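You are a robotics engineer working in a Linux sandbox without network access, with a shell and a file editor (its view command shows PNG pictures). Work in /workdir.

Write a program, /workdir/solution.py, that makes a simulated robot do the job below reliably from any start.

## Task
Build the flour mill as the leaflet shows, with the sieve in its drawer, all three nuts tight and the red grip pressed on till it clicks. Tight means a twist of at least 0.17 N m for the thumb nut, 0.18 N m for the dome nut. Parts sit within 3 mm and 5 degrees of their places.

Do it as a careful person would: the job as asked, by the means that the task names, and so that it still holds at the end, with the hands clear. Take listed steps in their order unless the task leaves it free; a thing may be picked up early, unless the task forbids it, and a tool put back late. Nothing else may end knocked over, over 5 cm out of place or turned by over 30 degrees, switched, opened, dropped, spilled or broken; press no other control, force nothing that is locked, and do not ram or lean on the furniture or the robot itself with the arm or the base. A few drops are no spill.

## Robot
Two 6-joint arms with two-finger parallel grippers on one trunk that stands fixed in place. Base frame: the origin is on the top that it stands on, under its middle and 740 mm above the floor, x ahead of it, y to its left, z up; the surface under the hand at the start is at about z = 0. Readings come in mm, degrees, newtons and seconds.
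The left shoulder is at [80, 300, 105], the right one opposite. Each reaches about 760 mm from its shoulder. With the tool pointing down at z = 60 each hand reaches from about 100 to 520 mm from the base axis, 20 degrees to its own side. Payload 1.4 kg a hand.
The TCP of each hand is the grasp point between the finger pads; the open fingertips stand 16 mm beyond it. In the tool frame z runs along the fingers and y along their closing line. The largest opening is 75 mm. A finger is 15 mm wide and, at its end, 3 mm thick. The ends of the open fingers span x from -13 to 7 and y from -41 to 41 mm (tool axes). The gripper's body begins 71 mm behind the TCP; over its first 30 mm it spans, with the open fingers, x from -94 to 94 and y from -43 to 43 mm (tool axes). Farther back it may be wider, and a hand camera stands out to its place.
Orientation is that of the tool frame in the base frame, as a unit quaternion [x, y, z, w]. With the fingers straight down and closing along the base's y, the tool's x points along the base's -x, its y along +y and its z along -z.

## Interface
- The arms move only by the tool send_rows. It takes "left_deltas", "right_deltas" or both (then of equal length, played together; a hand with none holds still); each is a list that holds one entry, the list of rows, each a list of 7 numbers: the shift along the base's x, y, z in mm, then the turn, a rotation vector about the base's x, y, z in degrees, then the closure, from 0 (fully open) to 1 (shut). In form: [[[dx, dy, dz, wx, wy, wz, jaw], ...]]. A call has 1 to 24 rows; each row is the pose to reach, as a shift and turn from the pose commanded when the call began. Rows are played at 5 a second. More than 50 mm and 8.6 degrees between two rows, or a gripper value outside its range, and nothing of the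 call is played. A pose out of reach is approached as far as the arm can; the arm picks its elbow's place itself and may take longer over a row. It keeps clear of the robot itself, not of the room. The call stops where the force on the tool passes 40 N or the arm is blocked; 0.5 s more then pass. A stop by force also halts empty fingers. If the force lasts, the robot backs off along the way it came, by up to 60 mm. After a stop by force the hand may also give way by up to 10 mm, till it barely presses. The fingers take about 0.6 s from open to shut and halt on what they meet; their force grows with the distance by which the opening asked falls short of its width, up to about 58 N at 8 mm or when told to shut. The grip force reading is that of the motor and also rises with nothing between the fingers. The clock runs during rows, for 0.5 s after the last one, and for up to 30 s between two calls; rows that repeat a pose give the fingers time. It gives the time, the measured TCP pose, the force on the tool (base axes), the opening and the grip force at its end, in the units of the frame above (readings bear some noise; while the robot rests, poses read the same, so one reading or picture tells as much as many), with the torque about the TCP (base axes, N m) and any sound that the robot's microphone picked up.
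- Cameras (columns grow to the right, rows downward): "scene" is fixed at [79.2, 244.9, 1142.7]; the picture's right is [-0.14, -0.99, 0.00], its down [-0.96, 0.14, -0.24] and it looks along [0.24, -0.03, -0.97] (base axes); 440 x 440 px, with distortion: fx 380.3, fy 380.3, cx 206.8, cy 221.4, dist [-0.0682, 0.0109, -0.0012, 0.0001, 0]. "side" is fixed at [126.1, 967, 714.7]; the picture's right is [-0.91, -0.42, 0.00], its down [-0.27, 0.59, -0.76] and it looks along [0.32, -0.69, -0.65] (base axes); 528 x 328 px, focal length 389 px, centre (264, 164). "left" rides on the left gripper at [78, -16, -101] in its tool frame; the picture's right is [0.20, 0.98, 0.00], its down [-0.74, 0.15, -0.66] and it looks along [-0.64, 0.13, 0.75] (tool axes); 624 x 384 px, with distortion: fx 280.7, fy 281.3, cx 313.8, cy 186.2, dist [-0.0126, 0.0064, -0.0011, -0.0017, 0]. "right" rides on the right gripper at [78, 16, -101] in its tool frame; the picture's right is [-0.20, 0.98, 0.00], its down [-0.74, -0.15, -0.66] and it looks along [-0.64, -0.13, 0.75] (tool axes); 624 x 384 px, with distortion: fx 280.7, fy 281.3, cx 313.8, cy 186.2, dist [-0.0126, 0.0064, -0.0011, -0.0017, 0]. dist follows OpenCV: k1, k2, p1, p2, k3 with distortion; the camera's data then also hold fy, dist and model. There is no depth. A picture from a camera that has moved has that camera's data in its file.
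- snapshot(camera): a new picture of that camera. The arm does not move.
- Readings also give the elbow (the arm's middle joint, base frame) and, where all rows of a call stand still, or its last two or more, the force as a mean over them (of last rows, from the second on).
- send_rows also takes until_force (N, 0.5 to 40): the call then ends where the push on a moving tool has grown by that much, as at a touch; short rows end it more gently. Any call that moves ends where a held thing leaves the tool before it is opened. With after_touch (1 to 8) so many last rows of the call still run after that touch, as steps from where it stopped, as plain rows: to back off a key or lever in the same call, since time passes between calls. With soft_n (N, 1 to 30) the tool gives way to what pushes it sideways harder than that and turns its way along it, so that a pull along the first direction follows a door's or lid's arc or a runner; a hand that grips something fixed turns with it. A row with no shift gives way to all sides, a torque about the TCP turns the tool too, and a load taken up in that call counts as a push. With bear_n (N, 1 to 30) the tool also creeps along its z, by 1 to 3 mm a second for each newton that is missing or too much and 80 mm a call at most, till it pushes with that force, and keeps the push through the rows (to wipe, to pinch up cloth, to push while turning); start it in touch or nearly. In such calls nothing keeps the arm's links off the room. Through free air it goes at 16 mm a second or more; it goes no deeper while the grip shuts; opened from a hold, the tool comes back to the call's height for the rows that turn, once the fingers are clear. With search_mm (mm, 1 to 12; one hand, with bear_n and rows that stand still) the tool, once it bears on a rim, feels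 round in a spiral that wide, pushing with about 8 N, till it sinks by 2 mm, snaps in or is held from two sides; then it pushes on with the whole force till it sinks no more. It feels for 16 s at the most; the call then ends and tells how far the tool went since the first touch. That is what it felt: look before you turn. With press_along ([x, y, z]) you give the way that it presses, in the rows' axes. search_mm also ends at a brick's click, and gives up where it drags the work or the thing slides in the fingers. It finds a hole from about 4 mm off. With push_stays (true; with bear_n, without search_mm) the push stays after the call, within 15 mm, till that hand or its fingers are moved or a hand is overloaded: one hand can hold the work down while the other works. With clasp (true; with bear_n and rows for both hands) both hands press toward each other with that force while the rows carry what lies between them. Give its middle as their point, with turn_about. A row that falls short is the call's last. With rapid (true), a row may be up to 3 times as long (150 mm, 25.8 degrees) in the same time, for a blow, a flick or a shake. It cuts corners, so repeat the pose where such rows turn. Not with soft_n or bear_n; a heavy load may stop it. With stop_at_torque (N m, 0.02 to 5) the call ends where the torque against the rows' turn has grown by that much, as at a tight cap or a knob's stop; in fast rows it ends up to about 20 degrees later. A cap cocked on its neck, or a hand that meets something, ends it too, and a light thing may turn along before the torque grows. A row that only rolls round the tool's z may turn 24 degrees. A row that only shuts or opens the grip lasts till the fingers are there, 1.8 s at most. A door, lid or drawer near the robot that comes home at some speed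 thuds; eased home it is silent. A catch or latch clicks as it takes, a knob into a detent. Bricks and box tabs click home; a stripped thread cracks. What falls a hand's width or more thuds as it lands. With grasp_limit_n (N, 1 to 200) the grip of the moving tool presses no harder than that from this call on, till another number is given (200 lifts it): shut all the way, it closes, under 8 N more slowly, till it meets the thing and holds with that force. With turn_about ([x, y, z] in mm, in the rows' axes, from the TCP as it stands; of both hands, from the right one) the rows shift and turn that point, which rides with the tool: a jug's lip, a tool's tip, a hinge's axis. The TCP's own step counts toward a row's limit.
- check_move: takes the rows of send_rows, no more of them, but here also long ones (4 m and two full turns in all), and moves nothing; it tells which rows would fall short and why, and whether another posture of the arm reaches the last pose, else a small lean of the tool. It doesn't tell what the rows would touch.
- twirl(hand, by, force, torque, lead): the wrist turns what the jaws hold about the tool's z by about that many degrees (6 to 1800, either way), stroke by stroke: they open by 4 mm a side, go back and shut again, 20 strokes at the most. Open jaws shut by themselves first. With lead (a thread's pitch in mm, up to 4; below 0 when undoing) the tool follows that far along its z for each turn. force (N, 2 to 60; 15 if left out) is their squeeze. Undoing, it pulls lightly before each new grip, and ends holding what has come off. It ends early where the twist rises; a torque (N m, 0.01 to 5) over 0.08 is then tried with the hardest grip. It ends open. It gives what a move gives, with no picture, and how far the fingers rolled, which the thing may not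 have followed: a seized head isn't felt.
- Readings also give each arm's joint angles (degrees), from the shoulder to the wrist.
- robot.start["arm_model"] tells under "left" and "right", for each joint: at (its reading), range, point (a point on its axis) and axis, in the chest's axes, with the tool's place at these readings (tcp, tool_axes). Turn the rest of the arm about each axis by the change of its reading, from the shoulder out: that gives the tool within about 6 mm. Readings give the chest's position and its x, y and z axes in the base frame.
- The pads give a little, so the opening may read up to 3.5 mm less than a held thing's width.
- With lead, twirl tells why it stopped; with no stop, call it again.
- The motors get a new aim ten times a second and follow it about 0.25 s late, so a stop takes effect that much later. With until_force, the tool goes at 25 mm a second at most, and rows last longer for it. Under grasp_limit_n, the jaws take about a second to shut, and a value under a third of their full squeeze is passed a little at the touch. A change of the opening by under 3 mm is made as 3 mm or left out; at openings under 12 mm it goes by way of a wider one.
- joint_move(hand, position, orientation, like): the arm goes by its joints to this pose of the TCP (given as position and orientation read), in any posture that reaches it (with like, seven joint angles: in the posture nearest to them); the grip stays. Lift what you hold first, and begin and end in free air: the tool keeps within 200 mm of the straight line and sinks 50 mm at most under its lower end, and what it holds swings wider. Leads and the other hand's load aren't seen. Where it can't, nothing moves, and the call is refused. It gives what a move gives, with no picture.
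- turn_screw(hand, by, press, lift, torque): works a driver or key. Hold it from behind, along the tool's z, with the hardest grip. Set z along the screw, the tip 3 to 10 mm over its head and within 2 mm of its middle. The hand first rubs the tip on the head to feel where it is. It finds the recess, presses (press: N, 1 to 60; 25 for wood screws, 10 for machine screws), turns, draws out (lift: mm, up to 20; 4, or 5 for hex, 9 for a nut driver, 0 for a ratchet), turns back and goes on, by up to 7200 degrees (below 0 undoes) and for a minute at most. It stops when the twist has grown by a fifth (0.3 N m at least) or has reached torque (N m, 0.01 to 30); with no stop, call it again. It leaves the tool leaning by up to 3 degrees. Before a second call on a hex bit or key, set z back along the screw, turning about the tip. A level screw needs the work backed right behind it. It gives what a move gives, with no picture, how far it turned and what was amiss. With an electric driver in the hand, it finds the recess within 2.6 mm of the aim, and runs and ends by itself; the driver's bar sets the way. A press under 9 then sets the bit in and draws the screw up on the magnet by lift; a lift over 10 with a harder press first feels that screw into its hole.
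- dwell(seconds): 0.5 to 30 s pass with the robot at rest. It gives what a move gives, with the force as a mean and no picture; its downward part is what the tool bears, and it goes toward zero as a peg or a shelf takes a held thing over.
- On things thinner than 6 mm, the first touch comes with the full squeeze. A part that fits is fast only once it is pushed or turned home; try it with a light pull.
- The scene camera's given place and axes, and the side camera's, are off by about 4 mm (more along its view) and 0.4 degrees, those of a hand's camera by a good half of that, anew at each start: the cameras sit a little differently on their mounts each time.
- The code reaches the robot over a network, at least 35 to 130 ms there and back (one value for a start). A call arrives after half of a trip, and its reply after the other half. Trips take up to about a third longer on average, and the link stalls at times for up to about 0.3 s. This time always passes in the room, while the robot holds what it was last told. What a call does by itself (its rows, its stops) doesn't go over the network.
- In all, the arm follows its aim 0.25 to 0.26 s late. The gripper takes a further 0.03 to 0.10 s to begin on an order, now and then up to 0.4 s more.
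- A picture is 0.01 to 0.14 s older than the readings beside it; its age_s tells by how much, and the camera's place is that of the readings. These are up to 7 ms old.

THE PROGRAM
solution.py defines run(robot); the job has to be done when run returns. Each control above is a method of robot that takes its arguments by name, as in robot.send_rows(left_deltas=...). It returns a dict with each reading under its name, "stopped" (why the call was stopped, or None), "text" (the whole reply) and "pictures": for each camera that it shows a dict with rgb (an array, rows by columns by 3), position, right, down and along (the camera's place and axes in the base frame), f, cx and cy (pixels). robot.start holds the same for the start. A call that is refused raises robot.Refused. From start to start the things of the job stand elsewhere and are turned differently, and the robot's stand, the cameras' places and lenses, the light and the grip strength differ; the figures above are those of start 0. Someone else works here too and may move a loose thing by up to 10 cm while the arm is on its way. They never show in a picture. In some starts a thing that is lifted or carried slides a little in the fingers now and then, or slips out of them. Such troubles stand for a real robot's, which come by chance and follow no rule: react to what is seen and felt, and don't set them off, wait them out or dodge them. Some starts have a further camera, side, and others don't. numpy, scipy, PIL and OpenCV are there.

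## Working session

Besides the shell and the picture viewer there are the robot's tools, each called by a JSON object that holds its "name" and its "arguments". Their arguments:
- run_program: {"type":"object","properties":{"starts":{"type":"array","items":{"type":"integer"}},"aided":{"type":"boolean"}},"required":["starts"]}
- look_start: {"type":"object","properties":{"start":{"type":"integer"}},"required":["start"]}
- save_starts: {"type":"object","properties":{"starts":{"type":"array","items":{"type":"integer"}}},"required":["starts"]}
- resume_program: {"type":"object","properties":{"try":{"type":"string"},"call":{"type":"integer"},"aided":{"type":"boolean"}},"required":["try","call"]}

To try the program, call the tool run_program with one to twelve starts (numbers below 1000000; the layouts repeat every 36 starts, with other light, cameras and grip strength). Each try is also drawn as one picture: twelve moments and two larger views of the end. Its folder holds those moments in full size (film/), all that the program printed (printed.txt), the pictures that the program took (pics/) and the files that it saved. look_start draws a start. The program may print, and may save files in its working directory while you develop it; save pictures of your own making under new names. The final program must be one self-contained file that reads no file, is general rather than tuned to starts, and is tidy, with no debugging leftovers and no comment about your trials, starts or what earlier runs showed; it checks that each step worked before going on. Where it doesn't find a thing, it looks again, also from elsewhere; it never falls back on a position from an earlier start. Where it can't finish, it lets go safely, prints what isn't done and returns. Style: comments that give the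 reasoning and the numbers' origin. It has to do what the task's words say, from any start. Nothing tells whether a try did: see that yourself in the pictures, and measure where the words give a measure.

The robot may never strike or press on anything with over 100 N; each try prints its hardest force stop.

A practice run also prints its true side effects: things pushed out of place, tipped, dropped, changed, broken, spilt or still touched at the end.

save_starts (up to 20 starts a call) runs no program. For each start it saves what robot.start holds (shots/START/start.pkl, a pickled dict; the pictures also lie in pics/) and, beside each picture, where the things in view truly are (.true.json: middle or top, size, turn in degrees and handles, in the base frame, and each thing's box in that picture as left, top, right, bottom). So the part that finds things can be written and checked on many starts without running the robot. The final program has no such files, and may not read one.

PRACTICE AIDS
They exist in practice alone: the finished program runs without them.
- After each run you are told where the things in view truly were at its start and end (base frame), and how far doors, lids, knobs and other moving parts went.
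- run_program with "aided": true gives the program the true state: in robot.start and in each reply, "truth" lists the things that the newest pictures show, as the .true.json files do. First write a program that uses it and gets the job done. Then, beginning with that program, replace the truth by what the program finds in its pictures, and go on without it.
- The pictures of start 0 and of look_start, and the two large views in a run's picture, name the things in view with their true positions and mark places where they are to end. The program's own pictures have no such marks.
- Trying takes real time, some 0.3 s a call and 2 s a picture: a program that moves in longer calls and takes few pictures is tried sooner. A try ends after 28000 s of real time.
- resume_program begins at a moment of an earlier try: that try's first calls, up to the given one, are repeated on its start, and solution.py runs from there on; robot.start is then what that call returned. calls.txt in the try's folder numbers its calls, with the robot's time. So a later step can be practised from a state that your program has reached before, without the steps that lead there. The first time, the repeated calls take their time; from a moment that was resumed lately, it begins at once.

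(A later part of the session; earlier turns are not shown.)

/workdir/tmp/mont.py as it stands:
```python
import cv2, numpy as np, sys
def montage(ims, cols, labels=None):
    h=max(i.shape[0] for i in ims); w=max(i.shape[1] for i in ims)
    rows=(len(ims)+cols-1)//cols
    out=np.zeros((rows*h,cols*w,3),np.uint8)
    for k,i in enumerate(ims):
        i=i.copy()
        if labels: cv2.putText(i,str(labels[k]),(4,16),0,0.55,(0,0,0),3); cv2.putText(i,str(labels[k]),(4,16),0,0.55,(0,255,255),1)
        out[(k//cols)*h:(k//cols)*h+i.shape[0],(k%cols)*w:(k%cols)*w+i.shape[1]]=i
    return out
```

{"name": "run_program", "arguments": {"starts": [1,2,3,5,6,8], "aided": true}}

```text
start 1: the program ran to its end; ended at 430 s after 245 calls; force stops 0; side effects: none; picture: runs/047_start1/film.png
truly, at the start (base frame, mm): mill case middle [423.0, 29.0, 85.0], turned -96.0 degrees; flour drawer middle [219.0, 224.0, 24.0], turned -76.0 degrees; flour sieve middle [623.0, 333.0, 10.0], turned 81.0 degrees; mill shaft middle [423.0, -105.0, 72.0], turned -87.0 degrees; grinding cone middle [224.0, -126.0, 13.0], turned 29.0 degrees; grinding ring middle [144.0, 12.0, 14.0], turned 51.0 degrees; mill hopper middle [562.0, -258.0, 23.0], turned 5.0 degrees; pillar middle [311.0, -110.0, 41.0], turned -87.0 degrees; pillar middle [367.0, -107.0, 41.0], turned -87.0 degrees; bridge bar middle [308.0, 365.0, 5.0], turned -5.0 degrees; bearing bush middle [228.0, -70.0, 9.0], turned 104.0 degrees; copper spacer middle [147.0, -194.0, 5.0], turned -98.0 degrees; crank middle [435.0, 317.0, 12.0], turned -86.0 degrees; thumb nut middle [276.0, -13.0, 6.0], turned -99.0 degrees; thumb nut middle [134.0, -98.0, 6.0], turned 139.0 degrees; dome nut middle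 [485.0, -113.0, 12.0], turned -117.0 degrees
truly, at the end (base frame, mm): mill case middle [410.0, 129.0, 85.0], turned -72.0 degrees; flour drawer middle [390.0, 123.0, 36.0], turned -72.0 degrees; flour sieve middle [401.0, 126.0, 46.0], turned 108.0 degrees; mill shaft middle [410.0, 129.0, 132.0], turned -70.0 degrees; grinding cone middle [410.0, 129.0, 100.0], turned 122.0 degrees; grinding ring middle [410.0, 128.0, 88.0], turned -172.0 degrees; mill hopper middle [562.0, -258.0, 23.0], turned 5.0 degrees; pillar middle [310.0, -110.0, 41.0], turned -87.0 degrees; pillar middle [366.0, -107.0, 41.0], turned -87.0 degrees; bridge bar middle [308.0, 365.0, 5.0], turned -5.0 degrees; bearing bush middle [228.0, -70.0, 9.0], turned 104.0 degrees; copper spacer middle [147.0, -194.0, 5.0], turned -98.0 degrees; crank middle [435.0, 317.0, 12.0], turned -86.0 degrees; thumb nut middle [276.0, -13.0, 6.0], turned -99.0 degrees; thumb nut middle [134.0, -98.0, 6.0], turned 139.0 degrees; dome nut middle [485.0, -113.0, 12.0], turned -117.0 degrees
Trying again: out of reach.
Trying again: no room for the hand.
Trying again: no room for the hand.
Trying again: no room for the hand.
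Trying again: no room for the hand.

start 2: the program ran to its end; ended at 1468 s after 896 calls; force stops 0; side effects: none; picture: runs/047_start2/film.png
truly, at the start (base frame, mm): mill case middle [390.0, 35.0, 85.0], turned -90.0 degrees; flour drawer middle [261.0, 215.0, 24.0], turned -176.0 degrees; flour sieve middle [397.0, 230.0, 10.0], turned -89.0 degrees; mill shaft middle [471.0, -128.0, 72.0], turned -94.0 degrees; grinding cone middle [176.0, 1.0, 13.0], turned 177.0 degrees; grinding ring middle [251.0, -93.0, 14.0], turned 39.0 degrees; mill hopper middle [438.0, -276.0, 23.0], turned -78.0 degrees; pillar middle [359.0, -120.0, 41.0], turned -94.0 degrees; pillar middle [415.0, -124.0, 41.0], turned -94.0 degrees; bridge bar middle [331.0, 349.0, 5.0], turned 162.0 degrees; bearing bush middle [109.0, -6.0, 9.0], turned 165.0 degrees; copper spacer middle [332.0, -264.0, 5.0], turned 1.0 degrees; crank middle [535.0, 362.0, 12.0], turned 1.0 degrees; thumb nut middle [244.0, -5.0, 6.0], turned -169.0 degrees; thumb nut middle [247.0, -205.0, 6.0], turned 102.0 degrees; dome nut middle [277.0, 72.0, 12.0], turned -112.0 degrees
truly, at the end (base frame, mm): mill case middle [395.0, 34.0, 85.0], turned -172.0 degrees; flour drawer middle [393.0, 54.0, 36.0], turned -172.0 degrees; flour sieve middle [394.0, 43.0, 46.0], turned -172.0 degrees; mill shaft middle [394.0, 33.0, 133.0], turned 38.0 degrees; grinding cone middle [394.0, 34.0, 100.0], turned -27.0 degrees; grinding ring middle [394.0, 34.0, 88.0], turned 17.0 degrees; mill hopper middle [395.0, 35.0, 117.0], turned -24.0 degrees; pillar middle [339.0, 27.0, 110.0], turned -67.0 degrees; pillar middle [450.0, 41.0, 110.0], turned -115.0 degrees; bridge bar middle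 [394.0, 34.0, 151.0], turned -173.0 degrees; bearing bush middle [394.0, 33.0, 156.0], turned -158.0 degrees; copper spacer middle [393.0, 33.0, 172.0], turned -157.0 degrees; crank middle [362.0, 5.0, 188.0], turned -139.0 degrees; thumb nut middle [339.0, 26.0, 162.0], turned 167.0 degrees; thumb nut middle [450.0, 41.0, 162.0], turned 122.0 degrees; dome nut middle [393.0, 33.0, 200.0], turned -45.0 degrees
Trying again: the grip does not go on.
Trying again: the grip does not go on.
Trying again: the grip does not go on.

start 3: the program ran to its end; ended at 692 s after 375 calls; force stops 0; side effects: ml cone is still touched; picture: runs/047_start3/film.png
truly, at the start (base frame, mm): mill case middle [390.0, 73.0, 85.0], turned -93.0 degrees; flour drawer middle [217.0, 225.0, 24.0], turned 98.0 degrees; flour sieve middle [416.0, 240.0, 10.0], turned 166.0 degrees; mill shaft middle [447.0, -56.0, 72.0], turned -92.0 degrees; grinding cone middle [451.0, -261.0, 13.0], turned 145.0 degrees; grinding ring middle [246.0, -44.0, 14.0], turned -176.0 degrees; mill hopper middle [462.0, -148.0, 23.0], turned -92.0 degrees; pillar middle [335.0, -52.0, 41.0], turned -92.0 degrees; pillar middle [391.0, -54.0, 41.0], turned -92.0 degrees; bridge bar middle [349.0, 363.0, 5.0], turned 155.0 degrees; bearing bush middle [147.0, 38.0, 9.0], turned 139.0 degrees; copper spacer middle [368.0, -171.0, 5.0], turned 21.0 degrees; crank middle [598.0, 385.0, 12.0], turned -180.0 degrees; thumb nut middle [309.0, -139.0, 6.0], turned -102.0 degrees; thumb nut middle [497.0, 65.0, 6.0], turned -1.0 degrees; dome nut middle [230.0, 48.0, 12.0], turned 121.0 degrees
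truly, at the end (base frame, mm): mill case middle [392.0, 104.0, 85.0], turned -75.0 degrees; flour drawer middle [373.0, 97.0, 36.0], turned -75.0 degrees; flour sieve middle [383.0, 100.0, 46.0], turned -75.0 degrees; mill shaft middle [390.0, 104.0, 133.0], turned -86.0 degrees; grinding cone middle [383.0, 108.0, 216.0], turned 90.0 degrees; grinding ring middle [246.0, -44.0, 14.0], turned -176.0 degrees; mill hopper middle [462.0, -146.0, 23.0], turned -92.0 degrees; pillar middle [335.0, -52.0, 41.0], turned -92.0 degrees; pillar middle [391.0, -54.0, 41.0], turned -92.0 degrees; bridge bar middle [349.0, 363.0, 5.0], turned 155.0 degrees; bearing bush middle [147.0, 38.0, 9.0], turned 139.0 degrees; copper spacer middle [368.0, -171.0, 5.0], turned 21.0 degrees; crank middle [598.0, 385.0, 12.0], turned -180.0 degrees; thumb nut middle [309.0, -139.0, 6.0], turned -102.0 degrees; thumb nut middle [497.0, 65.0, 6.0], turned -1.0 degrees; dome nut middle [394.0, 255.0, 12.0], turned 167.0 degrees
Trying again: the sieve has shifted too far in the fingers.
Trying again: the sieve has shifted too far in the fingers.
Trying again: the sieve has shifted too far in the fingers.
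Trying again: the cone has slipped out of the fingers.
Trying again: the cone is not where it was.
Trying again: the cone is not between the fingers.
Trying again: the cone does not stand where it was put.

start 5: the program ran to its end; ended at 1187 s after 735 calls; force stops 0; side effects: ml bush is still touched; picture: runs/047_start5/film.png
truly, at the start (base frame, mm): mill case middle [261.0, 333.0, 85.0], turned 103.0 degrees; flour drawer middle [312.0, 517.0, 24.0], turned -179.0 degrees; flour sieve middle [448.0, 363.0, 10.0], turned 5.0 degrees; mill shaft middle [479.0, 200.0, 72.0], turned -85.0 degrees; grinding cone middle [76.0, 139.0, 13.0], turned -93.0 degrees; grinding ring middle [376.0, 92.0, 14.0], turned -102.0 degrees; mill hopper middle [528.0, 42.0, 23.0], turned -148.0 degrees; pillar middle [368.0, 189.0, 41.0], turned -85.0 degrees; pillar middle [423.0, 194.0, 41.0], turned -85.0 degrees; bridge bar middle [133.0, 558.0, 5.0], turned 39.0 degrees; bearing bush middle [137.0, 91.0, 9.0], turned 66.0 degrees; copper spacer middle [299.0, 43.0, 5.0], turned -170.0 degrees; crank middle [516.0, 651.0, 12.0], turned -125.0 degrees; thumb nut middle [226.0, 180.0, 6.0], turned -63.0 degrees; thumb nut middle [423.0, -5.0, 6.0], turned 98.0 degrees; dome nut middle [441.0, 273.0, 12.0], turned -179.0 degrees
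truly, at the end (base frame, mm): mill case middle [341.0, 333.0, 85.0], turned -143.0 degrees; flour drawer middle [329.0, 350.0, 36.0], turned -143.0 degrees; flour sieve middle [336.0, 341.0, 46.0], turned 37.0 degrees; mill shaft middle [341.0, 333.0, 132.0], turned -67.0 degrees; grinding ring middle [342.0, 333.0, 88.0], turned -154.0 degrees; mill hopper middle [342.0, 333.0, 117.0], turned -124.0 degrees; pillar middle [297.0, 299.0, 110.0], turned -19.0 degrees; pillar middle [386.0, 367.0, 110.0], turned -41.0 degrees; bridge bar middle [341.0, 333.0, 151.0], turned 38.0 degrees; bearing bush middle [300.0, 542.0, 35.0], turned -176.0 degrees; copper spacer middle [299.0, 43.0, 5.0], turned -170.0 degrees; crank middle [516.0, 651.0, 12.0], turned -125.0 degrees; thumb nut middle [386.0, 367.0, 162.0], turned -143.0 degrees; thumb nut middle [297.0, 299.0, 162.0], turned 128.0 degrees; dome nut middle [293.0, 119.0, 12.0], turned 137.0 degrees; crank grip middle [212.0, 118.0, 19.0], turned -106.0 degrees
Trying again: the pillar is not down.
Trying again: the pillar is not down.
Trying again: the pillar is not down.
Trying again: the bush has shifted too far in the fingers.
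Trying again: the bush has shifted too far in the fingers.
Trying again: the bush has shifted too far in the fingers.
Trying again: the bush has shifted too far in the fingers.

start 6: the program ran to its end; ended at 1564 s after 983 calls; force stops 0; side effects: none; picture: runs/047_start6/film.png
truly, at the start (base frame, mm): mill case middle [420.0, 32.0, 85.0], turned -88.0 degrees; flour drawer middle [186.0, 149.0, 24.0], turned 135.0 degrees; flour sieve middle [427.0, 182.0, 10.0], turned 81.0 degrees; mill shaft middle [471.0, -102.0, 72.0], turned -89.0 degrees; grinding cone middle [425.0, -207.0, 13.0], turned -139.0 degrees; grinding ring middle [126.0, -14.0, 14.0], turned -98.0 degrees; mill hopper middle [536.0, -281.0, 23.0], turned 109.0 degrees; pillar middle [359.0, -104.0, 41.0], turned -89.0 degrees; pillar middle [415.0, -103.0, 41.0], turned -89.0 degrees; bridge bar middle [258.0, 313.0, 5.0], turned -1.0 degrees; bearing bush middle [259.0, -65.0, 9.0], turned 9.0 degrees; copper spacer middle [307.0, 25.0, 5.0], turned -173.0 degrees; crank middle [498.0, 310.0, 12.0], turned 137.0 degrees; thumb nut middle [164.0, -85.0, 6.0], turned 22.0 degrees; thumb nut middle [326.0, -164.0, 6.0], turned 47.0 degrees; dome nut middle [358.0, -216.0, 12.0], turned -142.0 degrees
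truly, at the end (base frame, mm): mill case middle [386.0, 145.0, 85.0], turned -71.0 degrees; flour drawer middle [367.0, 139.0, 36.0], turned -71.0 degrees; flour sieve middle [378.0, 141.0, 46.0], turned 109.0 degrees; mill shaft middle [386.0, 145.0, 133.0], turned -103.0 degrees; grinding cone middle [386.0, 145.0, 100.0], turned -145.0 degrees; grinding ring middle [386.0, 146.0, 88.0], turned 8.0 degrees; mill hopper middle [386.0, 145.0, 117.0], turned -156.0 degrees; pillar middle [404.0, 93.0, 110.0], turned -71.0 degrees; pillar middle [368.0, 199.0, 110.0], turned -56.0 degrees; bridge bar middle [386.0, 146.0, 151.0], turned -72.0 degrees; bearing bush middle [386.0, 145.0, 156.0], turned 3.0 degrees; copper spacer middle [386.0, 144.0, 172.0], turned 179.0 degrees; crank middle [390.0, 103.0, 188.0], turned -83.0 degrees; thumb nut middle [369.0, 199.0, 162.0], turned 56.0 degrees; thumb nut middle [404.0, 92.0, 162.0], turned 81.0 degrees; dome nut middle [385.0, 144.0, 200.0], turned -171.0 degrees
Trying again: the sieve has slipped out of the fingers.
Trying again: the grip is not down.
Trying again: the grip has not clicked.
Trying again: the grip has not clicked.

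start 8: the program ran to its end; ended at 1154 s after 619 calls; force stops 0; side effects: none; picture: runs/047_start8/film.png
truly, at the start (base frame, mm): mill case middle [423.0, 41.0, 85.0], turned -100.0 degrees; flour drawer middle [207.0, 61.0, 24.0], turned -130.0 degrees; flour sieve middle [396.0, 260.0, 10.0], turned -172.0 degrees; mill shaft middle [456.0, -89.0, 72.0], turned -88.0 degrees; grinding cone middle [134.0, -147.0, 13.0], turned -149.0 degrees; grinding ring middle [364.0, -173.0, 14.0], turned -93.0 degrees; mill hopper middle [518.0, -277.0, 23.0], turned -21.0 degrees; pillar middle [344.0, -94.0, 41.0], turned -88.0 degrees; pillar middle [400.0, -91.0, 41.0], turned -88.0 degrees; bridge bar middle [271.0, 273.0, 5.0], turned 110.0 degrees; bearing bush middle [258.0, -88.0, 9.0], turned 97.0 degrees; copper spacer middle [255.0, -167.0, 5.0], turned -171.0 degrees; crank middle [407.0, 361.0, 12.0], turned -173.0 degrees; thumb nut middle [114.0, -215.0, 6.0], turned -21.0 degrees; thumb nut middle [437.0, -184.0, 6.0], turned -81.0 degrees; dome nut middle [144.0, -85.0, 12.0], turned -137.0 degrees
truly, at the end (base frame, mm): mill case middle [402.0, 61.0, 85.0], turned -82.0 degrees; flour drawer middle [381.0, 59.0, 36.0], turned -82.0 degrees; mill shaft middle [401.0, 61.0, 132.0], turned -96.0 degrees; grinding cone middle [401.0, 61.0, 100.0], turned -66.0 degrees; grinding ring middle [401.0, 61.0, 88.0], turned -85.0 degrees; mill hopper middle [401.0, 61.0, 117.0], turned 16.0 degrees; pillar middle [409.0, 5.0, 110.0], turned -51.0 degrees; pillar middle [393.0, 116.0, 110.0], turned -111.0 degrees; bridge bar middle [401.0, 61.0, 151.0], turned 98.0 degrees; bearing bush middle [258.0, -88.0, 9.0],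 turned 97.0 degrees; copper spacer middle [237.0, 14.0, 5.0], turned -157.0 degrees; crank middle [407.0, 361.0, 12.0], turned -173.0 degrees; thumb nut middle [114.0, -215.0, 6.0], turned -21.0 degrees; thumb nut middle [154.0, -25.0, 6.0], turned -113.0 degrees; dome nut middle [396.0, 276.0, 12.0], turned -63.0 degrees; crank grip middle [351.0, -252.0, 19.0], turned 112.0 degrees
Trying again: out of reach.
Trying again: neither hand gets at the thumb nut.
Trying again: neither hand gets at the thumb nut.
Trying again: neither hand gets at the thumb nut.
Trying again: neither hand gets at the thumb nut.
```

```bash
cd /workdir; for s in 1 2 3 5 6 8; do echo "#### $s"; grep -E "TROUBLE|^    in|GAVE|CRASH|BUILT|^END|Error" runs/047_start$s/log.txt | cut -c1-210 | head -18; grep checkpoint runs/047_start$s/log.txt | tail -1; done
```

```text
#### 1
  * TROUBLE out of reach
    in fit_part bring fetch relay pick move reachable | truth: 
  * TROUBLE no room for the hand
    in fit_part bring fetch relay pick take_hold park go route | truth: 
  * TROUBLE no room for the hand
    in fit_part bring fetch relay pick take_hold park go route | truth: 
  * TROUBLE no room for the hand
    in fit_part bring fetch relay pick take_hold park go route | truth: 
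  * TROUBLE no room for the hand
    in fit_part bring fetch relay pick take_hold park go route | truth: 
GAVE UP no room for the hand in insist fit_part bring fetch relay pick take_hold park go route
END drawer rel(-0,-1,12) y-0 t0; sieve rel(0,-9,36) y180 t0; shaft rel(0,0,65) y2 t0; cone rel(0,0,87) y-166 t0; ring rel(1,-0,74) y-100 t0 t=427 cpu 189 real 661
== checkpoint 06 call 234 real 622s 349 MB
#### 2
  * TROUBLE the grip does not go on
    in fit_grip bring lower | truth: 
  * TROUBLE the grip does not go on
    in fit_grip bring lower | truth: 
  * TROUBLE the grip does not go on
    in fit_grip bring lower | truth: 
BUILT
END drawer rel(-1,-0,12) y0 t0; sieve rel(-0,-9,36) y0 t0; shaft rel(1,1,65) y-150 t1; cone rel(1,-0,87) y145 t1; ring rel(1,-0,74) y-171 t0; hopper rel(-0,-1,94) y148 t0; pillar rel(56,-1,74) y105 t0; pillar r
== checkpoint 21 call 893 real 1841s 358 MB
#### 3
  * TROUBLE the sieve has shifted too far in the fingers
    in fit_part bring | truth: 
  * TROUBLE the sieve has shifted too far in the fingers
    in fit_part bring | truth: 
  * TROUBLE the sieve has shifted too far in the fingers
    in fit_part bring | truth: 
  * TROUBLE the cone has slipped out of the fingers
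    in fit_part bring lower travel go follow send | truth: cone at [419.0, -192.0, 16.0] y-123.0 t111
  * TROUBLE the cone is not where it was
    in fit_part bring fetch relay pick take_hold reach_for | truth: cone at [418.0, -194.0, 15.0] y-122.0 t114
  * TROUBLE the cone is not between the fingers
    in fit_part bring fetch relay pick take_hold shut_on | truth: cone at [420.0, -197.0, 17.0] y-133.0 t100
  * TROUBLE the cone does not stand where it was put
    in fit_part bring fetch relay put_down | truth: cone at [230.0, 57.0, 15.0] y70.0 t114
GAVE UP the cone does not go on in insist fit_part bring lower
END drawer rel(2,-0,12) y-0 t0; sieve rel(2,-10,36) y-0 t0; shaft rel(-1,-2,65) y-11 t2; cone rel(-6,-8,192) y165 t103 t=692 cpu 270 real 917
== checkpoint 04 call 239 real 638s 352 MB
#### 5
  * TROUBLE the pillar is not down
    in fit_part let_go | truth: 
  * TROUBLE the pillar is not down
    in fit_part let_go | truth: 
  * TROUBLE the pillar is not down
    in fit_part let_go | truth: 
  * TROUBLE the bush has shifted too far in the fingers
    in fit_part bring | truth: 
  * TROUBLE the bush has shifted too far in the fingers
    in fit_part bring | truth: 
  * TROUBLE the bush has shifted too far in the fingers
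    in fit_part bring | truth: 
  * TROUBLE the bush has shifted too far in the fingers
    in fit_part bring | truth: 
GAVE UP the bush has shifted too far in the fingers in insist fit_part bring
END drawer rel(-1,-1,12) y-0 t0; sieve rel(-1,-9,36) y-180 t0; shaft rel(0,0,65) y76 t0; ring rel(-1,1,74) y-11 t0; hopper rel(-1,1,94) y19 t0; pillar rel(56,1,74) y124 t0; pillar rel(-56,-0,74) y102 t0; bridge
== checkpoint 14 call 630 real 1326s 364 MB
#### 6
  * TROUBLE the sieve has slipped out of the fingers
    in fit_part bring lower travel go follow send | truth: sieve at [441.0, 273.0, 10.0] y26.0 t0
  * TROUBLE the grip is not down
    in fit_grip let_go | truth: 
  * TROUBLE the grip has not clicked
    in fit_grip | truth: 
  * TROUBLE the grip has not clicked
    in fit_grip | truth: 
BUILT
END drawer rel(-1,0,12) y0 t0; sieve rel(1,-9,36) y180 t0; shaft rel(0,0,65) y-32 t1; cone rel(0,0,87) y-74 t1; ring rel(-1,0,74) y79 t0; hopper rel(0,0,94) y-85 t0; pillar rel(55,0,74) y0 t0; pillar rel(-57,1,
== checkpoint 21 call 980 real 1853s 375 MB
#### 8
  * TROUBLE out of reach
    in fit_part bring fetch pick take_hold reach_for move reachable | truth: 
  * TROUBLE neither hand gets at the thumb nut
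    in fit_part bring fetch relay relay relay | truth: 
  * TROUBLE neither hand gets at the thumb nut
    in fit_part bring fetch relay relay relay | truth: 
  * TROUBLE neither hand gets at the thumb nut
    in fit_part bring fetch relay relay relay | truth: 
  * TROUBLE neither hand gets at the thumb nut
    in fit_part bring fetch relay relay relay | truth: 
GAVE UP neither hand gets at the thumb nut in insist fit_part bring fetch relay relay relay
END drawer rel(-1,-1,12) y-0 t0; shaft rel(-0,-1,65) y-14 t0; cone rel(-0,-1,87) y16 t0; ring rel(-0,-1,74) y-3 t0; hopper rel(-0,-1,94) y98 t0; pillar rel(56,-1,74) y31 t0; pillar rel(-56,-1,74) y-29 t0; bridg
== checkpoint 10 call 370 real 774s 353 MB
```

```bash
cd /workdir; cat src/p80_fit.py
```

```text
# ----------------------------------------------------------------------------
# Lowering parts into their places.
# ----------------------------------------------------------------------------

# A seat: the height of a part's foot when it is home and its place there, in the frame of what it goes
# on; the heights at which that foot meets something that it has to slip over or into; how far above
# the seat it may be let go; and for a nut how far it has to be screwed down, and the thread's pitch.
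Seat = collections.namedtuple("Seat", "kind z gates x y on drop thread pitch", defaults=(0, 0, "case", 0, 0, 0))
SHAFT_FOOT = 64.8
SHAFT_TOP, SHOULDER_TOP = SHAFT_FOOT + SHAFT_LENGTH, SHAFT_FOOT + 103
SIEVE_SEAT = Seat("sieve", 24, (46,), y=-8.5, on="drawer", drop=14)
CRANK_SEAT = Seat("crank", SHOULDER_TOP + 9, (SHAFT_TOP,))
DOME_SEAT = Seat("dome nut", SHOULDER_TOP + 20, (SHAFT_TOP,), thread=8, pitch=1.25)
GRIP_SEAT = Seat("grip", 9, (CRANK_PIN_TOP,), x=CRANK_PIN_X, on="crank", thread=2)
DROOP = pose(UP, ry(8))  # till it is clamped, the crank's weight tips it in the play of its hole
NUT_SEATS = [Seat("thumb nut", 156, (ROD_TOP,), x=x, thread=6, pitch=1.0) for x in (ROD_X, -ROD_X)]
STACK = [
    Seat("shaft", SHAFT_FOOT, (BEARING_TOP,)),
    Seat("cone", 86.8, (SHAFT_TOP, SHOULDER_TOP), drop=32),
    Seat("ring", DECK, (SHAFT_TOP, 81.3), drop=2),
    Seat("hopper", 94, (SHAFT_TOP, 102)),
    *(Seat("pillar", DECK, (ROD_TOP,), x=x, drop=16) for x in (ROD_X, -ROD_X)),
    Seat("bridge", 146, (SHAFT_TOP, ROD_TOP)),
    *NUT_SEATS,
    Seat("bush", 147, (SHAFT_TOP, SHOULDER_TOP, 156)),
    Seat("spacer", SHOULDER_TOP, (SHAFT_TOP,)),
    CRANK_SEAT, DOME_SEAT, GRIP_SEAT,
]


def seated(seat, spin=0.0, above=0.0):
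    return upright(seat.x, seat.y, seat.z + above, spin)


def plan_put(space, seat, base, grasp, turns):
    """The cost of lowering a part with this grasp onto a base at that pose, at the best of the
    (cost, spin) turns; then that spin and the height of letting go."""
    if seat is CRANK_SEAT and abs(grasp.pose[0, 3]) > CRANK_PIN_X / 2:  # held by its pin, it sags
        return math.inf, None, None
    T, top = base @ seated(seat, 0, seat.thread), seat.gates[0] - seat.z - seat.thread + 16
    heights = np.r_[np.arange(top, seat.drop + 8, -16), np.arange(seat.drop, -1, -2 if seat.drop < 30 else -4)]
    choices = [(cost + joint_cost(space.arm, [lifted(T @ spun(spin) @ grasp.pose, h) for h in (top, 0)])[0], spin)
               for cost, spin in turns]
    lowest = {}

    def extra(spin):
        best, least = math.inf, 15.0
        for h in heights:
            # Seated, the fingertips are close over the part below: judge from 3 mm higher.
            q = space.arm.joints_for(lifted(T @ spun(spin) @ grasp.pose, h + 3))
            least = min(least, space.gap(q, opened(grasp.width, 3)) if q is not None else 0)
            if gap_cost(least) == math.inf:
                break
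            if h <= seat.drop and gap_cost(least) + h / 6 < best:
                best, lowest[spin] = gap_cost(least) + h / 6, h
        return best

    cost, spin = cheapest(choices, extra)
    return cost, spin, lowest.get(spin)


def feel_in(arm, point, along, width, twist=0.0):
    """Bear lightly one way and sweep a spiral across it: a part goes in where it passes its hole.
    The joints' friction takes up the first 3 mm or so of the spiral's radius."""
    centre, about = arm.aim, carry(arm.aim, point)
    across = np.linalg.svd(along[None])[2][1:]
    aims = []
    for k in range(int(22 * width)):
        aim = turned(centre, UP * twist * math.sin(k / 2), about)
        aims.append(arm.pressing(shifted(aim, heading(45 * k)[:2] @ across * (1.5 + k / 4)), point, along * 1.0))
    arm.send([between(centre, aims[0], 0.5), *aims, centre])


def lower(arm, thing, seat, spin, release):
    """Thread the held part down to its seat, or to so far above it."""
    world = arm.world
    base, shaft = world.the(seat.on), world.the("shaft")
    end, guides = seat.z + seat.thread + release, [base]
    if SHAFT_TOP in seat.gates:  # the shaft leans by up to a degree in the play of its bearing
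        shaft.put(base, seated(STACK[0]), [0.2, 0.2, 0.3, 0.7, 0.7, 0])
        guides.append(shaft)

    def place(z, gate):
        T = base.pose @ upright(seat.x, seat.y, z, spin)
        return pose(carry(shaft.pose, UP * (z - SHAFT_FOOT)), T[:3, :3]) if gate in (SHAFT_TOP, SHOULDER_TOP) else T

    def goal(z, gate):
        return place(z, gate) @ inverse(thing.local)

    def look(*wanted):
        thing.loosen([0.1, 0.1, 0.1, 0.3, 0.3, 0.2])
        world.look(arm, thing, *wanted)
        return any(world.seen[guide] is not False for guide in wanted)

    def enter(gate):
        """A part that stands on the rim sinks by 2 or 3 mm too, as the fingers and the wrist give."""
        passed = max(gate - 6, (gate + end) / 2 - 0.5)
        for attempt in range(3):
            if threaded(world, thing, seat, passed):
                return True
            if attempt:
                arm.move(goal(gate + 6, gate), step=6)
            elif not descend(gate + 5, gate):
                return False
            look(*guides[:1 + (gate == SHAFT_TOP)])
            settle(arm, goal(gate + 2.5, gate), thing.local[:3, 3], 0.6, 1.5)
            world.note("aligned", difference(thing.pose, place(gate, gate)))
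            arm.glide(lifted(arm.aim, -4.5 - min(9, gate - end + 2)), 1.5)
            world.note("sank to", difference(thing.pose, place(gate, gate)))
            if not threaded(world, thing, seat, passed):
                feel_in(arm, thing.local[:3, 3], -UP, 1 + attempt / 3, 0 if thing.kind in ROUND else 2)
                world.note("felt", difference(thing.pose, place(gate, gate)))
        return threaded(world, thing, seat, passed)

    def descend(z, gate):
        """Step by step, since the joints' friction would set off a stop by force that is fine enough.
        If something is in the way, the soft arm bears on it with about half a newton for each mm."""
        for _ in range(10):
            height = carry(inverse(base.pose), thing.place)[2]
            if height < z + 2 or arm.strain()[2] < -12:
                break
            arm.push(goal(max(z, height - 20), gate), step=7)
        return threaded(world, thing, seat, z + 4.5)

    if not threaded(world, thing, seat, seat.gates[0]):
        arm.travel(goal(seat.gates[0] + 16, None))
        if not look(*guides):
            arm.tool.loosen(3 * SLACK)
            if not look(*guides):
                raise Lost(base)
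        settle(arm, goal(seat.gates[0] + 10, seat.gates[0]), thing.local[:3, 3], 4, 5, tries=2)
    if all(map(enter, seat.gates)) and descend(end + 1, seat.gates[-1]):
        short = (goal(end, seat.gates[-1]) - arm.pose)[2, 3]
        arm.glide(lifted(arm.aim, short - (0 if release else 3)), 3)
        look(base)
        world.note("end", difference(thing.pose, place(end, seat.gates[-1])))
        if norm((thing.pose - place(end, seat.gates[-1]))[:2, 3]) < 4.5:
            return
    arm.move(lifted(arm.pose, 10), step=5)
    arm.move(goal(seat.gates[0] + 16, None), step=8)
    thing.loosen([1, 1, 1, 3, 3, 1])
    arm.tool.loosen(2 * SLACK)
    raise Trouble(f"the {thing.kind} does not go on")


def threaded(world, thing, seat, below):
    """Is the part over its seat, with its foot below that height?"""
    T = inverse(world.the(seat.on).pose) @ thing.pose
    x, y, z = T[:3, 3]
    if thing.kind in TWO_FOLD:  # such a wide part may be down at one end only
        z += 50 * math.sin(math.radians(lean_of(T)))
    return math.hypot(x - seat.x, y - seat.y) < 8 and seat.z - 12 < z < below


def let_go(arm, thing, seat, spin):
    """Open the fingers and see that the part is down on its seat, or on its thread."""
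    world = arm.world
    base = world.the(seat.on)
    thing.hand_to(base)
    left, rest = thing.local, seated(seat, spin, seat.thread)
    arm.release(4)

    def expect():
        if seat is CRANK_SEAT:
            thing.put(base, rest @ DROOP, [1.5, 1.5, 0.7, 2, 2, 4])
        else:
            play = 1.2 if seat.gates == (SHAFT_TOP,) else 0.4
            thing.put(base, rest, [play, play, 1.2, 0.7, 0.7, 0 if thing.kind in ROUND else 1.0])

    expect()
    seen = False
    for height in (10, max(25, seat.gates[0] - left[2, 3])):
        arm.withdraw(height)
        seen = seen or world.look(arm, thing, base) or world.seen[thing]
    off = difference(thing.local, rest)
    world.note("seated", seen, off)
    if not seen and search(world, thing):
        raise Trouble(f"the {thing.kind} has fallen off")
    if not seen:  # it was on its way down and is not on the table: its neighbours hide it
        expect()
        thing.known = True
    elif off[2] > 4 if seat is CRANK_SEAT else off[2] > 2.6 or norm(off[3:5]) > 4:
        raise Trouble(f"the {thing.kind} is not down")


def bring(world, thing, seat, turns=None):
    """Take a part and lower it to its seat at one of the (cost, spin) turns. Returns the arm and spin."""
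    base = world.the(seat.on)
    turns = turns or [(0, spin) for spin in spins(thing.kind)]

    def plan(space, grasp):
        return plan_put(space, seat, base.pose, grasp, turns)[0]

    arm = world.holder(thing)
    if threaded(world, thing, seat, seat.gates[0]):  # an earlier attempt has left it part way down
        if not arm:
            (cost, arm, spin, grasp), _ = ways_to_take(world, thing, lambda *_: 0)
            if cost == math.inf:
                raise Trouble(f"neither hand gets at the {thing.kind}")
            take_hold(arm, thing, grasp, spin)
        spin, release = yaw_of(inverse(base.pose) @ thing.pose), seat.drop
        spin = spin - wrap(spin, 180) if thing.kind in TWO_FOLD else spin
    else:
        arm = fetch(world, thing, plan)
        cost, spin, release = plan_put(Space(arm, [thing]), seat, base.pose, grasp_of(arm), turns)
        if cost == math.inf:
            raise Trouble(f"the {thing.kind} has shifted too far in the fingers")
    try:
        lower(arm, thing, seat, spin, release)
    except Lost as lost:
        if lost.thing is not thing or not threaded(world, thing, seat, seat.gates[0]):
            raise  # else it has only slid down to where it belongs
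    return arm, spin


def fit_part(world, thing, seat, turns=None):
    arm, spin = bring(world, thing, seat, turns)
    let_go(arm, thing, seat, spin)
```

```bash
cd /workdir; grep -E "^(===|---)" runs/047_start2/log.txt | grep done | awk '{print $3,$4,$5,$6,$7,$8,$9}' | cut -c1-48 | paste - - - ; cat dev/lg.sh; dev/lg.sh 047_start2 '=== 18' 400 150 | grep -E "\*|===|---" | cut -c1-150 | head -120
```

```text
finding the parts t=40 cpu 76 |	the sieve t=106 cpu 9 | case	the drawer t=229 cpu 29 | case
the shaft t=270 cpu 8 | case	the cone t=323 cpu 13 | case	the ring t=377 cpu 12 | case
the hopper t=432 cpu 7 | case	the pillar t=487 cpu 10 | case	the pillar t=522 cpu 6 | case
the bridge t=570 cpu 8 | case	the thumb nut t=606 cpu 8 |	tightening the thumb nut t=731 cpu 8
the thumb nut t=766 cpu 5 |	tightening the thumb nut t=898 cpu 6	the bush t=946 cpu 8 | case
the spacer t=987 cpu 5 | case	the crank t=1034 cpu 15 | case	the dome nut t=1078 cpu 11 |
tightening the dome nut t=1256 cpu 10	pointing the crank t=1274 cpu 3 |	the grip t=1462 cpu 14 | case
#!/bin/bash
# lg.sh run-prefix from-regex lines [width] : part of a log (short form)
d=$(ls -d /workdir/runs/$1 | tail -1); python3 /workdir/dev/short.py $d/log.txt | grep -m1 -E -A${3:-40} "$2" | cut -c1-${4:-200}
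=== 18 tightening the dome nut
 * steady 1.9415180815955804 55 -126
 * stroke 45 54 -56
 * left 9.43
 * left 9.05
 * left 8.67
 * left 8.1
 * left 7.72
 * left 7.33
 * left 6.88
 * left 6.5
 * left 6.11
 * left 5.89
 * left 5.5
 * left 5.12
 * left 4.84
 * left 4.46
 * left 4.08
 * left 3.6
 * left 3.22
 * left 2.84
 * torque [-0.01, -0.09, 0.01]
 * twist 109 False
 * left 2.7
 * torque [-0.09, -0.02, 0.01]
 * twist 109 False
 * left 2.32
 * torque [-0.04, 0.23, 0.06]
 * twist 108 False
 * left 1.96
 * torque [0.03, 0.23, 0.1]
 * twist 108 False
 * left 1.44
 * torque [0.13, -0.1, -0.1]
 * twist 20 True
 * torque [0.02, 0.21, 0.31]
 * torque [0.07, -0.05, -0.21]
 * check 8 True
 * crank True 3.3 [-1.1 -1.2 177.8] [0.7 -0.7 189.2]
--- done tightening the dome nut t=1256 cpu 10 | case at [395.0, 34.0, 85.0] y-172.0 t0; dome nut rel(0,2,189) y-161 t1
=== 19 pointing the crank
 * crank at 106.0 True
 * torque [-0.03, -0.09, 0.09]
 * crank at -1.9 True
--- done pointing the crank t=1274 cpu 3 | case at [395.0, 34.0, 85.0] y-172.0 t0; crank rel(1,0,176) y-2 t1
=== 20 the grip
 * way grip 0.2 left 35 [(0.1)]
 * aligned [-0.3 0.2 2.1 -0 0 0.1]
 * sank to [3.9 -1.2 -0.4 -0.1 -1.9 0.1]
 * felt [9.1 -2.5 -0.3 -0.2 -2.5 -0.2]
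 * aligned [-0.2 -0 2.6 -0.1 -0.1 0.3]
 * sank to [5.7 -2.2 -0.7 -0.2 -2.1 0.1]
 * felt [10.4 -3.1 -0.4 -0.1 -2.7 0.4]
 * aligned [-0.1 0.5 2.8 -0 -0.3 0.1]
 * sank to [6.2 -2 0 -0.5 -2.8 0.2]
 * felt [7.4 -1.1 -0.1 0.3 -3.1 0.7]
 * TROUBLE the grip does not go on
 * aligned [-0.4 0.3 2.6 0.1 0.5 0]
 * sank to [3.8 -1.5 0.1 -0.5 -1.6 -0.1]
 * felt [6.9 -2.8 0.2 -0.4 -2 -0]
 * aligned [0 0.1 1.6 -0 0.4 0]
 * sank to [5.9 -2.7 0 -0.8 -1.9 0.5]
 * felt [10.1 -2.6 -0.1 -0.5 -2.6 0.8]
 * aligned [0.4 -0.4 3 -0.3 0.2 -0.1]
 * sank to [5 -3.3 0.3 -1.3 -2.4 -0]
 * felt [5.7 -2.9 0.3 -0.3 -2.5 0.3]
 * TROUBLE the grip does not go on
 * aligned [0.4 -0.3 1.7 0 -0.6 0.2]
 * sank to [6.1 -1.7 0.7 -0.4 -3.4 0.3]
 * felt [10.3 -1.6 0.7 -0.2 -3.6 0.4]
 * aligned [-0.2 0.5 2.9 -0.1 -0.1 -0.1]
 * sank to [8.1 -0.3 0.2 -0.7 -2.4 0.2]
 * felt [10 -0.7 0.1 -0.5 -2.5 0.4]
 * aligned [-0.1 -0.3 3.4 -0.3 -0 -0.2]
 * sank to [6.2 -2.4 -0 -0.9 -2.2 -0]
 * felt [4.7 -1.3 -0.4 -0.4 -2.3 0.4]
 * TROUBLE the grip does not go on
 * aligned [-0.4 0.3 2.5 -0 0.3 -0.4]
 * sank to [0.8 -0.9 -7.5 -0.1 -0.7 -0.4]
 * end [0 -0 -1.2 0.8 -0.1 -1.3]
 * heard snap 35
 * seated True [-0 -0.1 -0.3 0.3 -0.1 0]
--- done the grip t=1462 cpu 14 | case at [395.0, 34.0, 85.0] y-172.0 t0
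```

View /workdir/runs/047_start2/film.png

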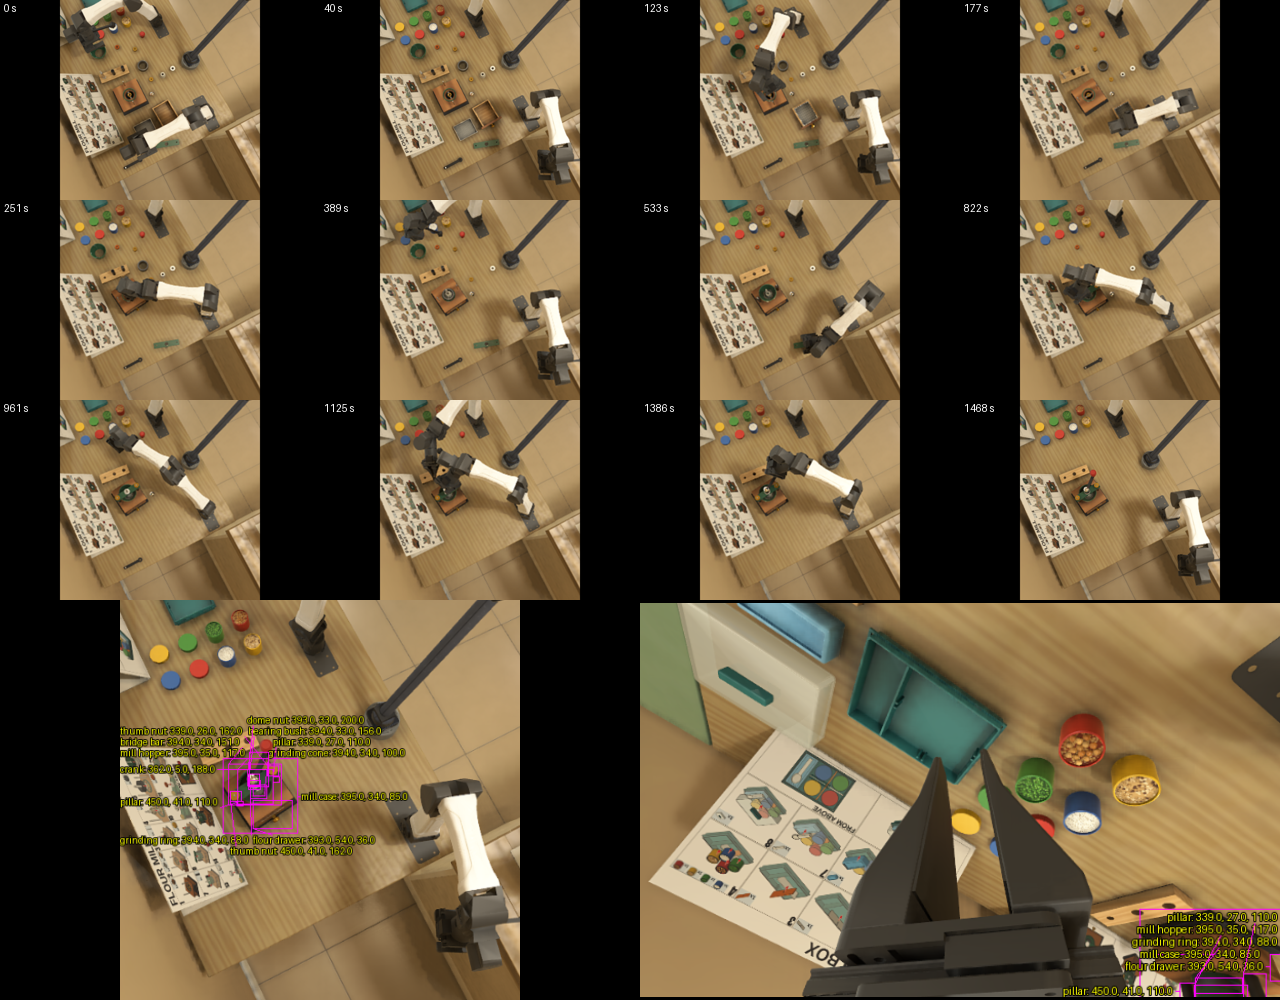

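```bash
cd /workdir; dev/lg.sh 047_start2 '=== 20' 62 190 | tail -48; cat dev/fv.py | head -50
```

```text
798 l2 d -0.1,2,6 got -0.7,1.8,8.3 z74 w29.7c F-1,8,-2  
799 L grip n124 e.86 f.49 s0 d0.9
800 l21 d 135,283,173 r20/20 got 137,282,176 z250 w29.7c F0,0,1  
801 L case n39 e.82 f.62 s0 d0.7 | crank n212 e.63 f.67 s17 d1.0 | bridge n166 e.78 f.60 s3 d1.2 | grip n123 e.86 f.58 s0 d1.1
802 l3 d -0.7,-2.3,-9 got -0.3,-1.2,-8.6 z241 w29.7c F0,0,1  
803 L case n51 e.78 f.57 s1 d0.8 | crank n204 e.67 f.68 s4 d0.5 | bridge n172 e.77 f.61 s1 d0.4 | grip n124 e.86 f.55 s0 d1.0
804 l2 d -0.6,-1.7,-3 got -0.4,-1,-3.9 z237 w29.7c F1,-1,0  
805 l2 d -0.1,-1,1.1 got -0.2,-0.5,0.7 z238 w29.7c F-1,2,0  
 * aligned [-0.3 0.2 2.1 -0 0 0.1]
806 l10 d 0,0,-14 r0/2 got 0.8,-3.1,-2.9 z235 w29.7c F0,-1,3  
 * sank to [3.9 -1.2 -0.4 -0.1 -1.9 0.1]
807 l24 d 0,0,0 got 1.8,-4.7,0 z235 w29.7c F2,-4,7  
 * felt [9.1 -2.5 -0.3 -0.2 -2.5 -0.2]
808 l4 d 2.1,2.7,16 r1/3 got -2.1,8.4,6 z241 w29.7c F-1,0,-2  
809 L case n52 e.81 f.61 s2 d1.1 | crank WIDE n196 e.68 f.62 s1 d0.6 | bridge n179 e.78 f.62 s3 d1.0 | grip n124 e.85 f.56 s0 d1.0
810 l2 d 0.8,-6.7,-3.2 r4/4 got 1.8,-4.6,-1.9 z239 w29.7c F-1,1,-1  
811 l2 d -1,-2.1,-0.7 got -1.1,-2,-0.6 z238 w29.7c F0,0,-1  
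 * aligned [-0.2 -0 2.6 -0.1 -0.1 0.3]
812 l10 d 0,0,-14 r0/2 got 1.4,-5,-3.7 z235 w29.7c F0,-1,3  
 * sank to [5.7 -2.2 -0.7 -0.2 -2.1 0.1]
813 l24 d 5.3,1.7,-4 got 3.5,-4.2,-0.4 z234 w29.7c F-3,-1,2  
814 l7 d -5.3,-1.7,4 got -1.5,0.3,0.5 z235 w29.7c F1,-4,6  
 * felt [10.4 -3.1 -0.4 -0.1 -2.7 0.4]
815 l4 d 1.4,2.8,18 r1/3 got -3.2,9.1,6.1 z241 w29.7c F-1,1,-1  
816 L case n60 e.79 f.50 s1 d0.6 | crank WIDE n196 e.71 f.63 s1 d0.6 | bridge n192 e.77 f.63 s1 d0.9 | grip n124 e.85 f.56 s1 d1.0
817 l3 d 1.1,-8.1,-3.2 r5/5 got 1.9,-6.4,-1.3 z240 w29.7c F1,0,1  
818 l2 d -1.1,-1.7,-1.7 got -0.8,-1.3,-1.4 z238 w29.7c F0,-1,2  
 * aligned [-0.1 0.5 2.8 -0 -0.3 0.1]
819 l11 d 0,0,-14 r0/2 got 1.9,-5,-3.3 z235 w29.7c F1,0,5  
 * sank to [6.2 -2 0 -0.5 -2.8 0.2]
820 l24 d 5.3,1.7,-4.1 got 3.6,-4.1,-0.3 z235 w29.7c F0,-2,5  
821 l14 d -5.3,-1.7,4.1 r1/2 got -2.7,3.7,0.2 z235 w29.7c F-2,2,-1  
 * felt [7.4 -1.1 -0.1 0.3 -3.1 0.7]
822 l6 d 4.2,-2.7,22 r3/1 got 0.7,1.8,9.1 z244 w29.7c F0,1,-1  
823 l3 d -3.4,4.3,6.5 r3/3 got -3.2,4.2,7.8 z252 w29.7c F-1,0,-1  
 * TROUBLE the grip does not go on
 in fit_grip bring lower | truth:
824 l2 d -0.1,0,-0 got 0.1,0,0 z252 w29.7c F-1,0,-1  
825 L case n56 e.73 f.47 s0 d0.5 | crank WIDE n213 e.65 f.66 s0 d0.7 | bridge n171 e.79 f.70 s1 d1.0 | grip n129 e.84 f.53 s0 d1.1
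826 l2 d 0.7,-6.7,-6.7 r2/2 got 1.7,-5.2,-4.2 z248 w29.7c F1,0,1  
827 l3 d -1.1,-1.6,-7.2 got -0.2,-2.8,-10 z237 w29.7c F2,-3,1  
828 L case n62 e.72 f.48 s1 d0.5 | crank n199 e.72 f.66 s0 d0.4 | bridge n194 e.77 f.75 s1 d0.4 | grip n124 e.81 f.54 s0 d1.0
829 l2 d -0.8,1.2,0.5 got -1.5,-0.2,-0.2 z237 w29.7c F1,-1,2  
830 l2 d 0.7,1.2,1 got 0,0.3,0.2 z237 w29.7c F3,-2,3  
831 l2 d 0.7,0.9,0.8 got 1,1.4,0.6 z238 w29.7c F0,1,0  
832 l2 d -0.3,-0.4,0.2 got 0,0,0 z238 w29.7c F0,-1,-1  
833 l2 d -0.3,-0.4,0.2 got -0.4,-0.1,0.3 z238 w29.7c F0,0,-1  
 * aligned [-0.4 0.3 2.6 0.1 0.5 0]
"""fv.py run n:kind ... -> refit offline, crop views with per-point scores in tmp/m.png"""
from h import *
sys.path.insert(0,'/workdir/tmp')
from mont import montage
def rundir(r): return sorted(glob.glob('/workdir/runs/*'))[-1] if r=='-' else sorted(glob.glob(f'/workdir/runs/{r}*'))[0]
def records(d):
    L=[]
    with open(d+'/fits.pkl','rb') as f:
        while True:
            try: L.append(pickle.load(f))
            except EOFError: return L
def picture(d,r):
    f=glob.glob(f"{d}/raw/{r['n']:04d}_*.png")[0]; F,c,dist=r['lens']
    p=Picture(dict(rgb=cv2.imread(f)[:,:,::-1],right=(1,0,0),down=(0,1,0),along=(0,0,1),position=(0,0,0),f=F[0],fy=F[1],cx=c[0],cy=c[1],dist=dist)); p.table=r['table']; p.flip='scene' not in f and 'side' not in f; return p
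def others(r): return [(SHAPES[k],T) for k,T in r['others']]+[([s for s in hand_solids(round(w,1)) if s.reach],T) for w,T in r['hands']]
def refit(d,r,p=None,extra=0):
    p=p or picture(d,r); return p,fit(p,r['eye'],SHAPES[r['kind']],r['T'],others(r),r['cov']+extra,np.random.default_rng(0))
def view(p,r,F,size=500):
    s=Sight(p,r['eye'],SHAPES[r['kind']],nudged(r['T'],F.nudge),others(r)); u=s.pixels(s.points)
    off,clear=p.nearest_edges(u,s.normals,2.0); sc=clear*np.exp(-.5*(off/.8)**2)
    c=(u.min(0)+u.max(0))/2; z=min(8,size/(np.ptp(u,axis=0).max()+16)); sg=-1 if p.flip else 1
    M=np.array([[sg*z,0,size/2-sg*z*c[0]],[0,sg*z,size/2-sg*z*c[1]]]); im=cv2.warpAffine(p.rgb[:,:,::-1].copy(),M,(size,size),flags=cv2.INTER_CUBIC)
    for q,k in zip(u@M[:,:2].T+M[:,2],sc): cv2.circle(im,tuple(np.round(q).astype(int)),1,(0,255,0) if k>.5 else (0,255,255) if k>.25 else (255,0,255),-1)
    return im
if __name__=='__main__':
    d=rundir(sys.argv[1]); L=records(d); ims=[];names=[]
    for a in sys.argv[2:]:
        n,k=a.split(':'); r=next(r for r in L if r['n']==int(n) and r['kind'].startswith(k)); p,F=refit(d,r)
        print(a,'e%.2f'%F.edge,F.fill,F.count,F.nudge,'sig',np.sqrt(np.diag(r['cov'])),F.good); ims.append(view(p,r,F)); names.append(a+' %.2f'%F.edge)
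    cv2.imwrite('/workdir/tmp/m.png',montage(ims,min(3,len(ims)),names))
```

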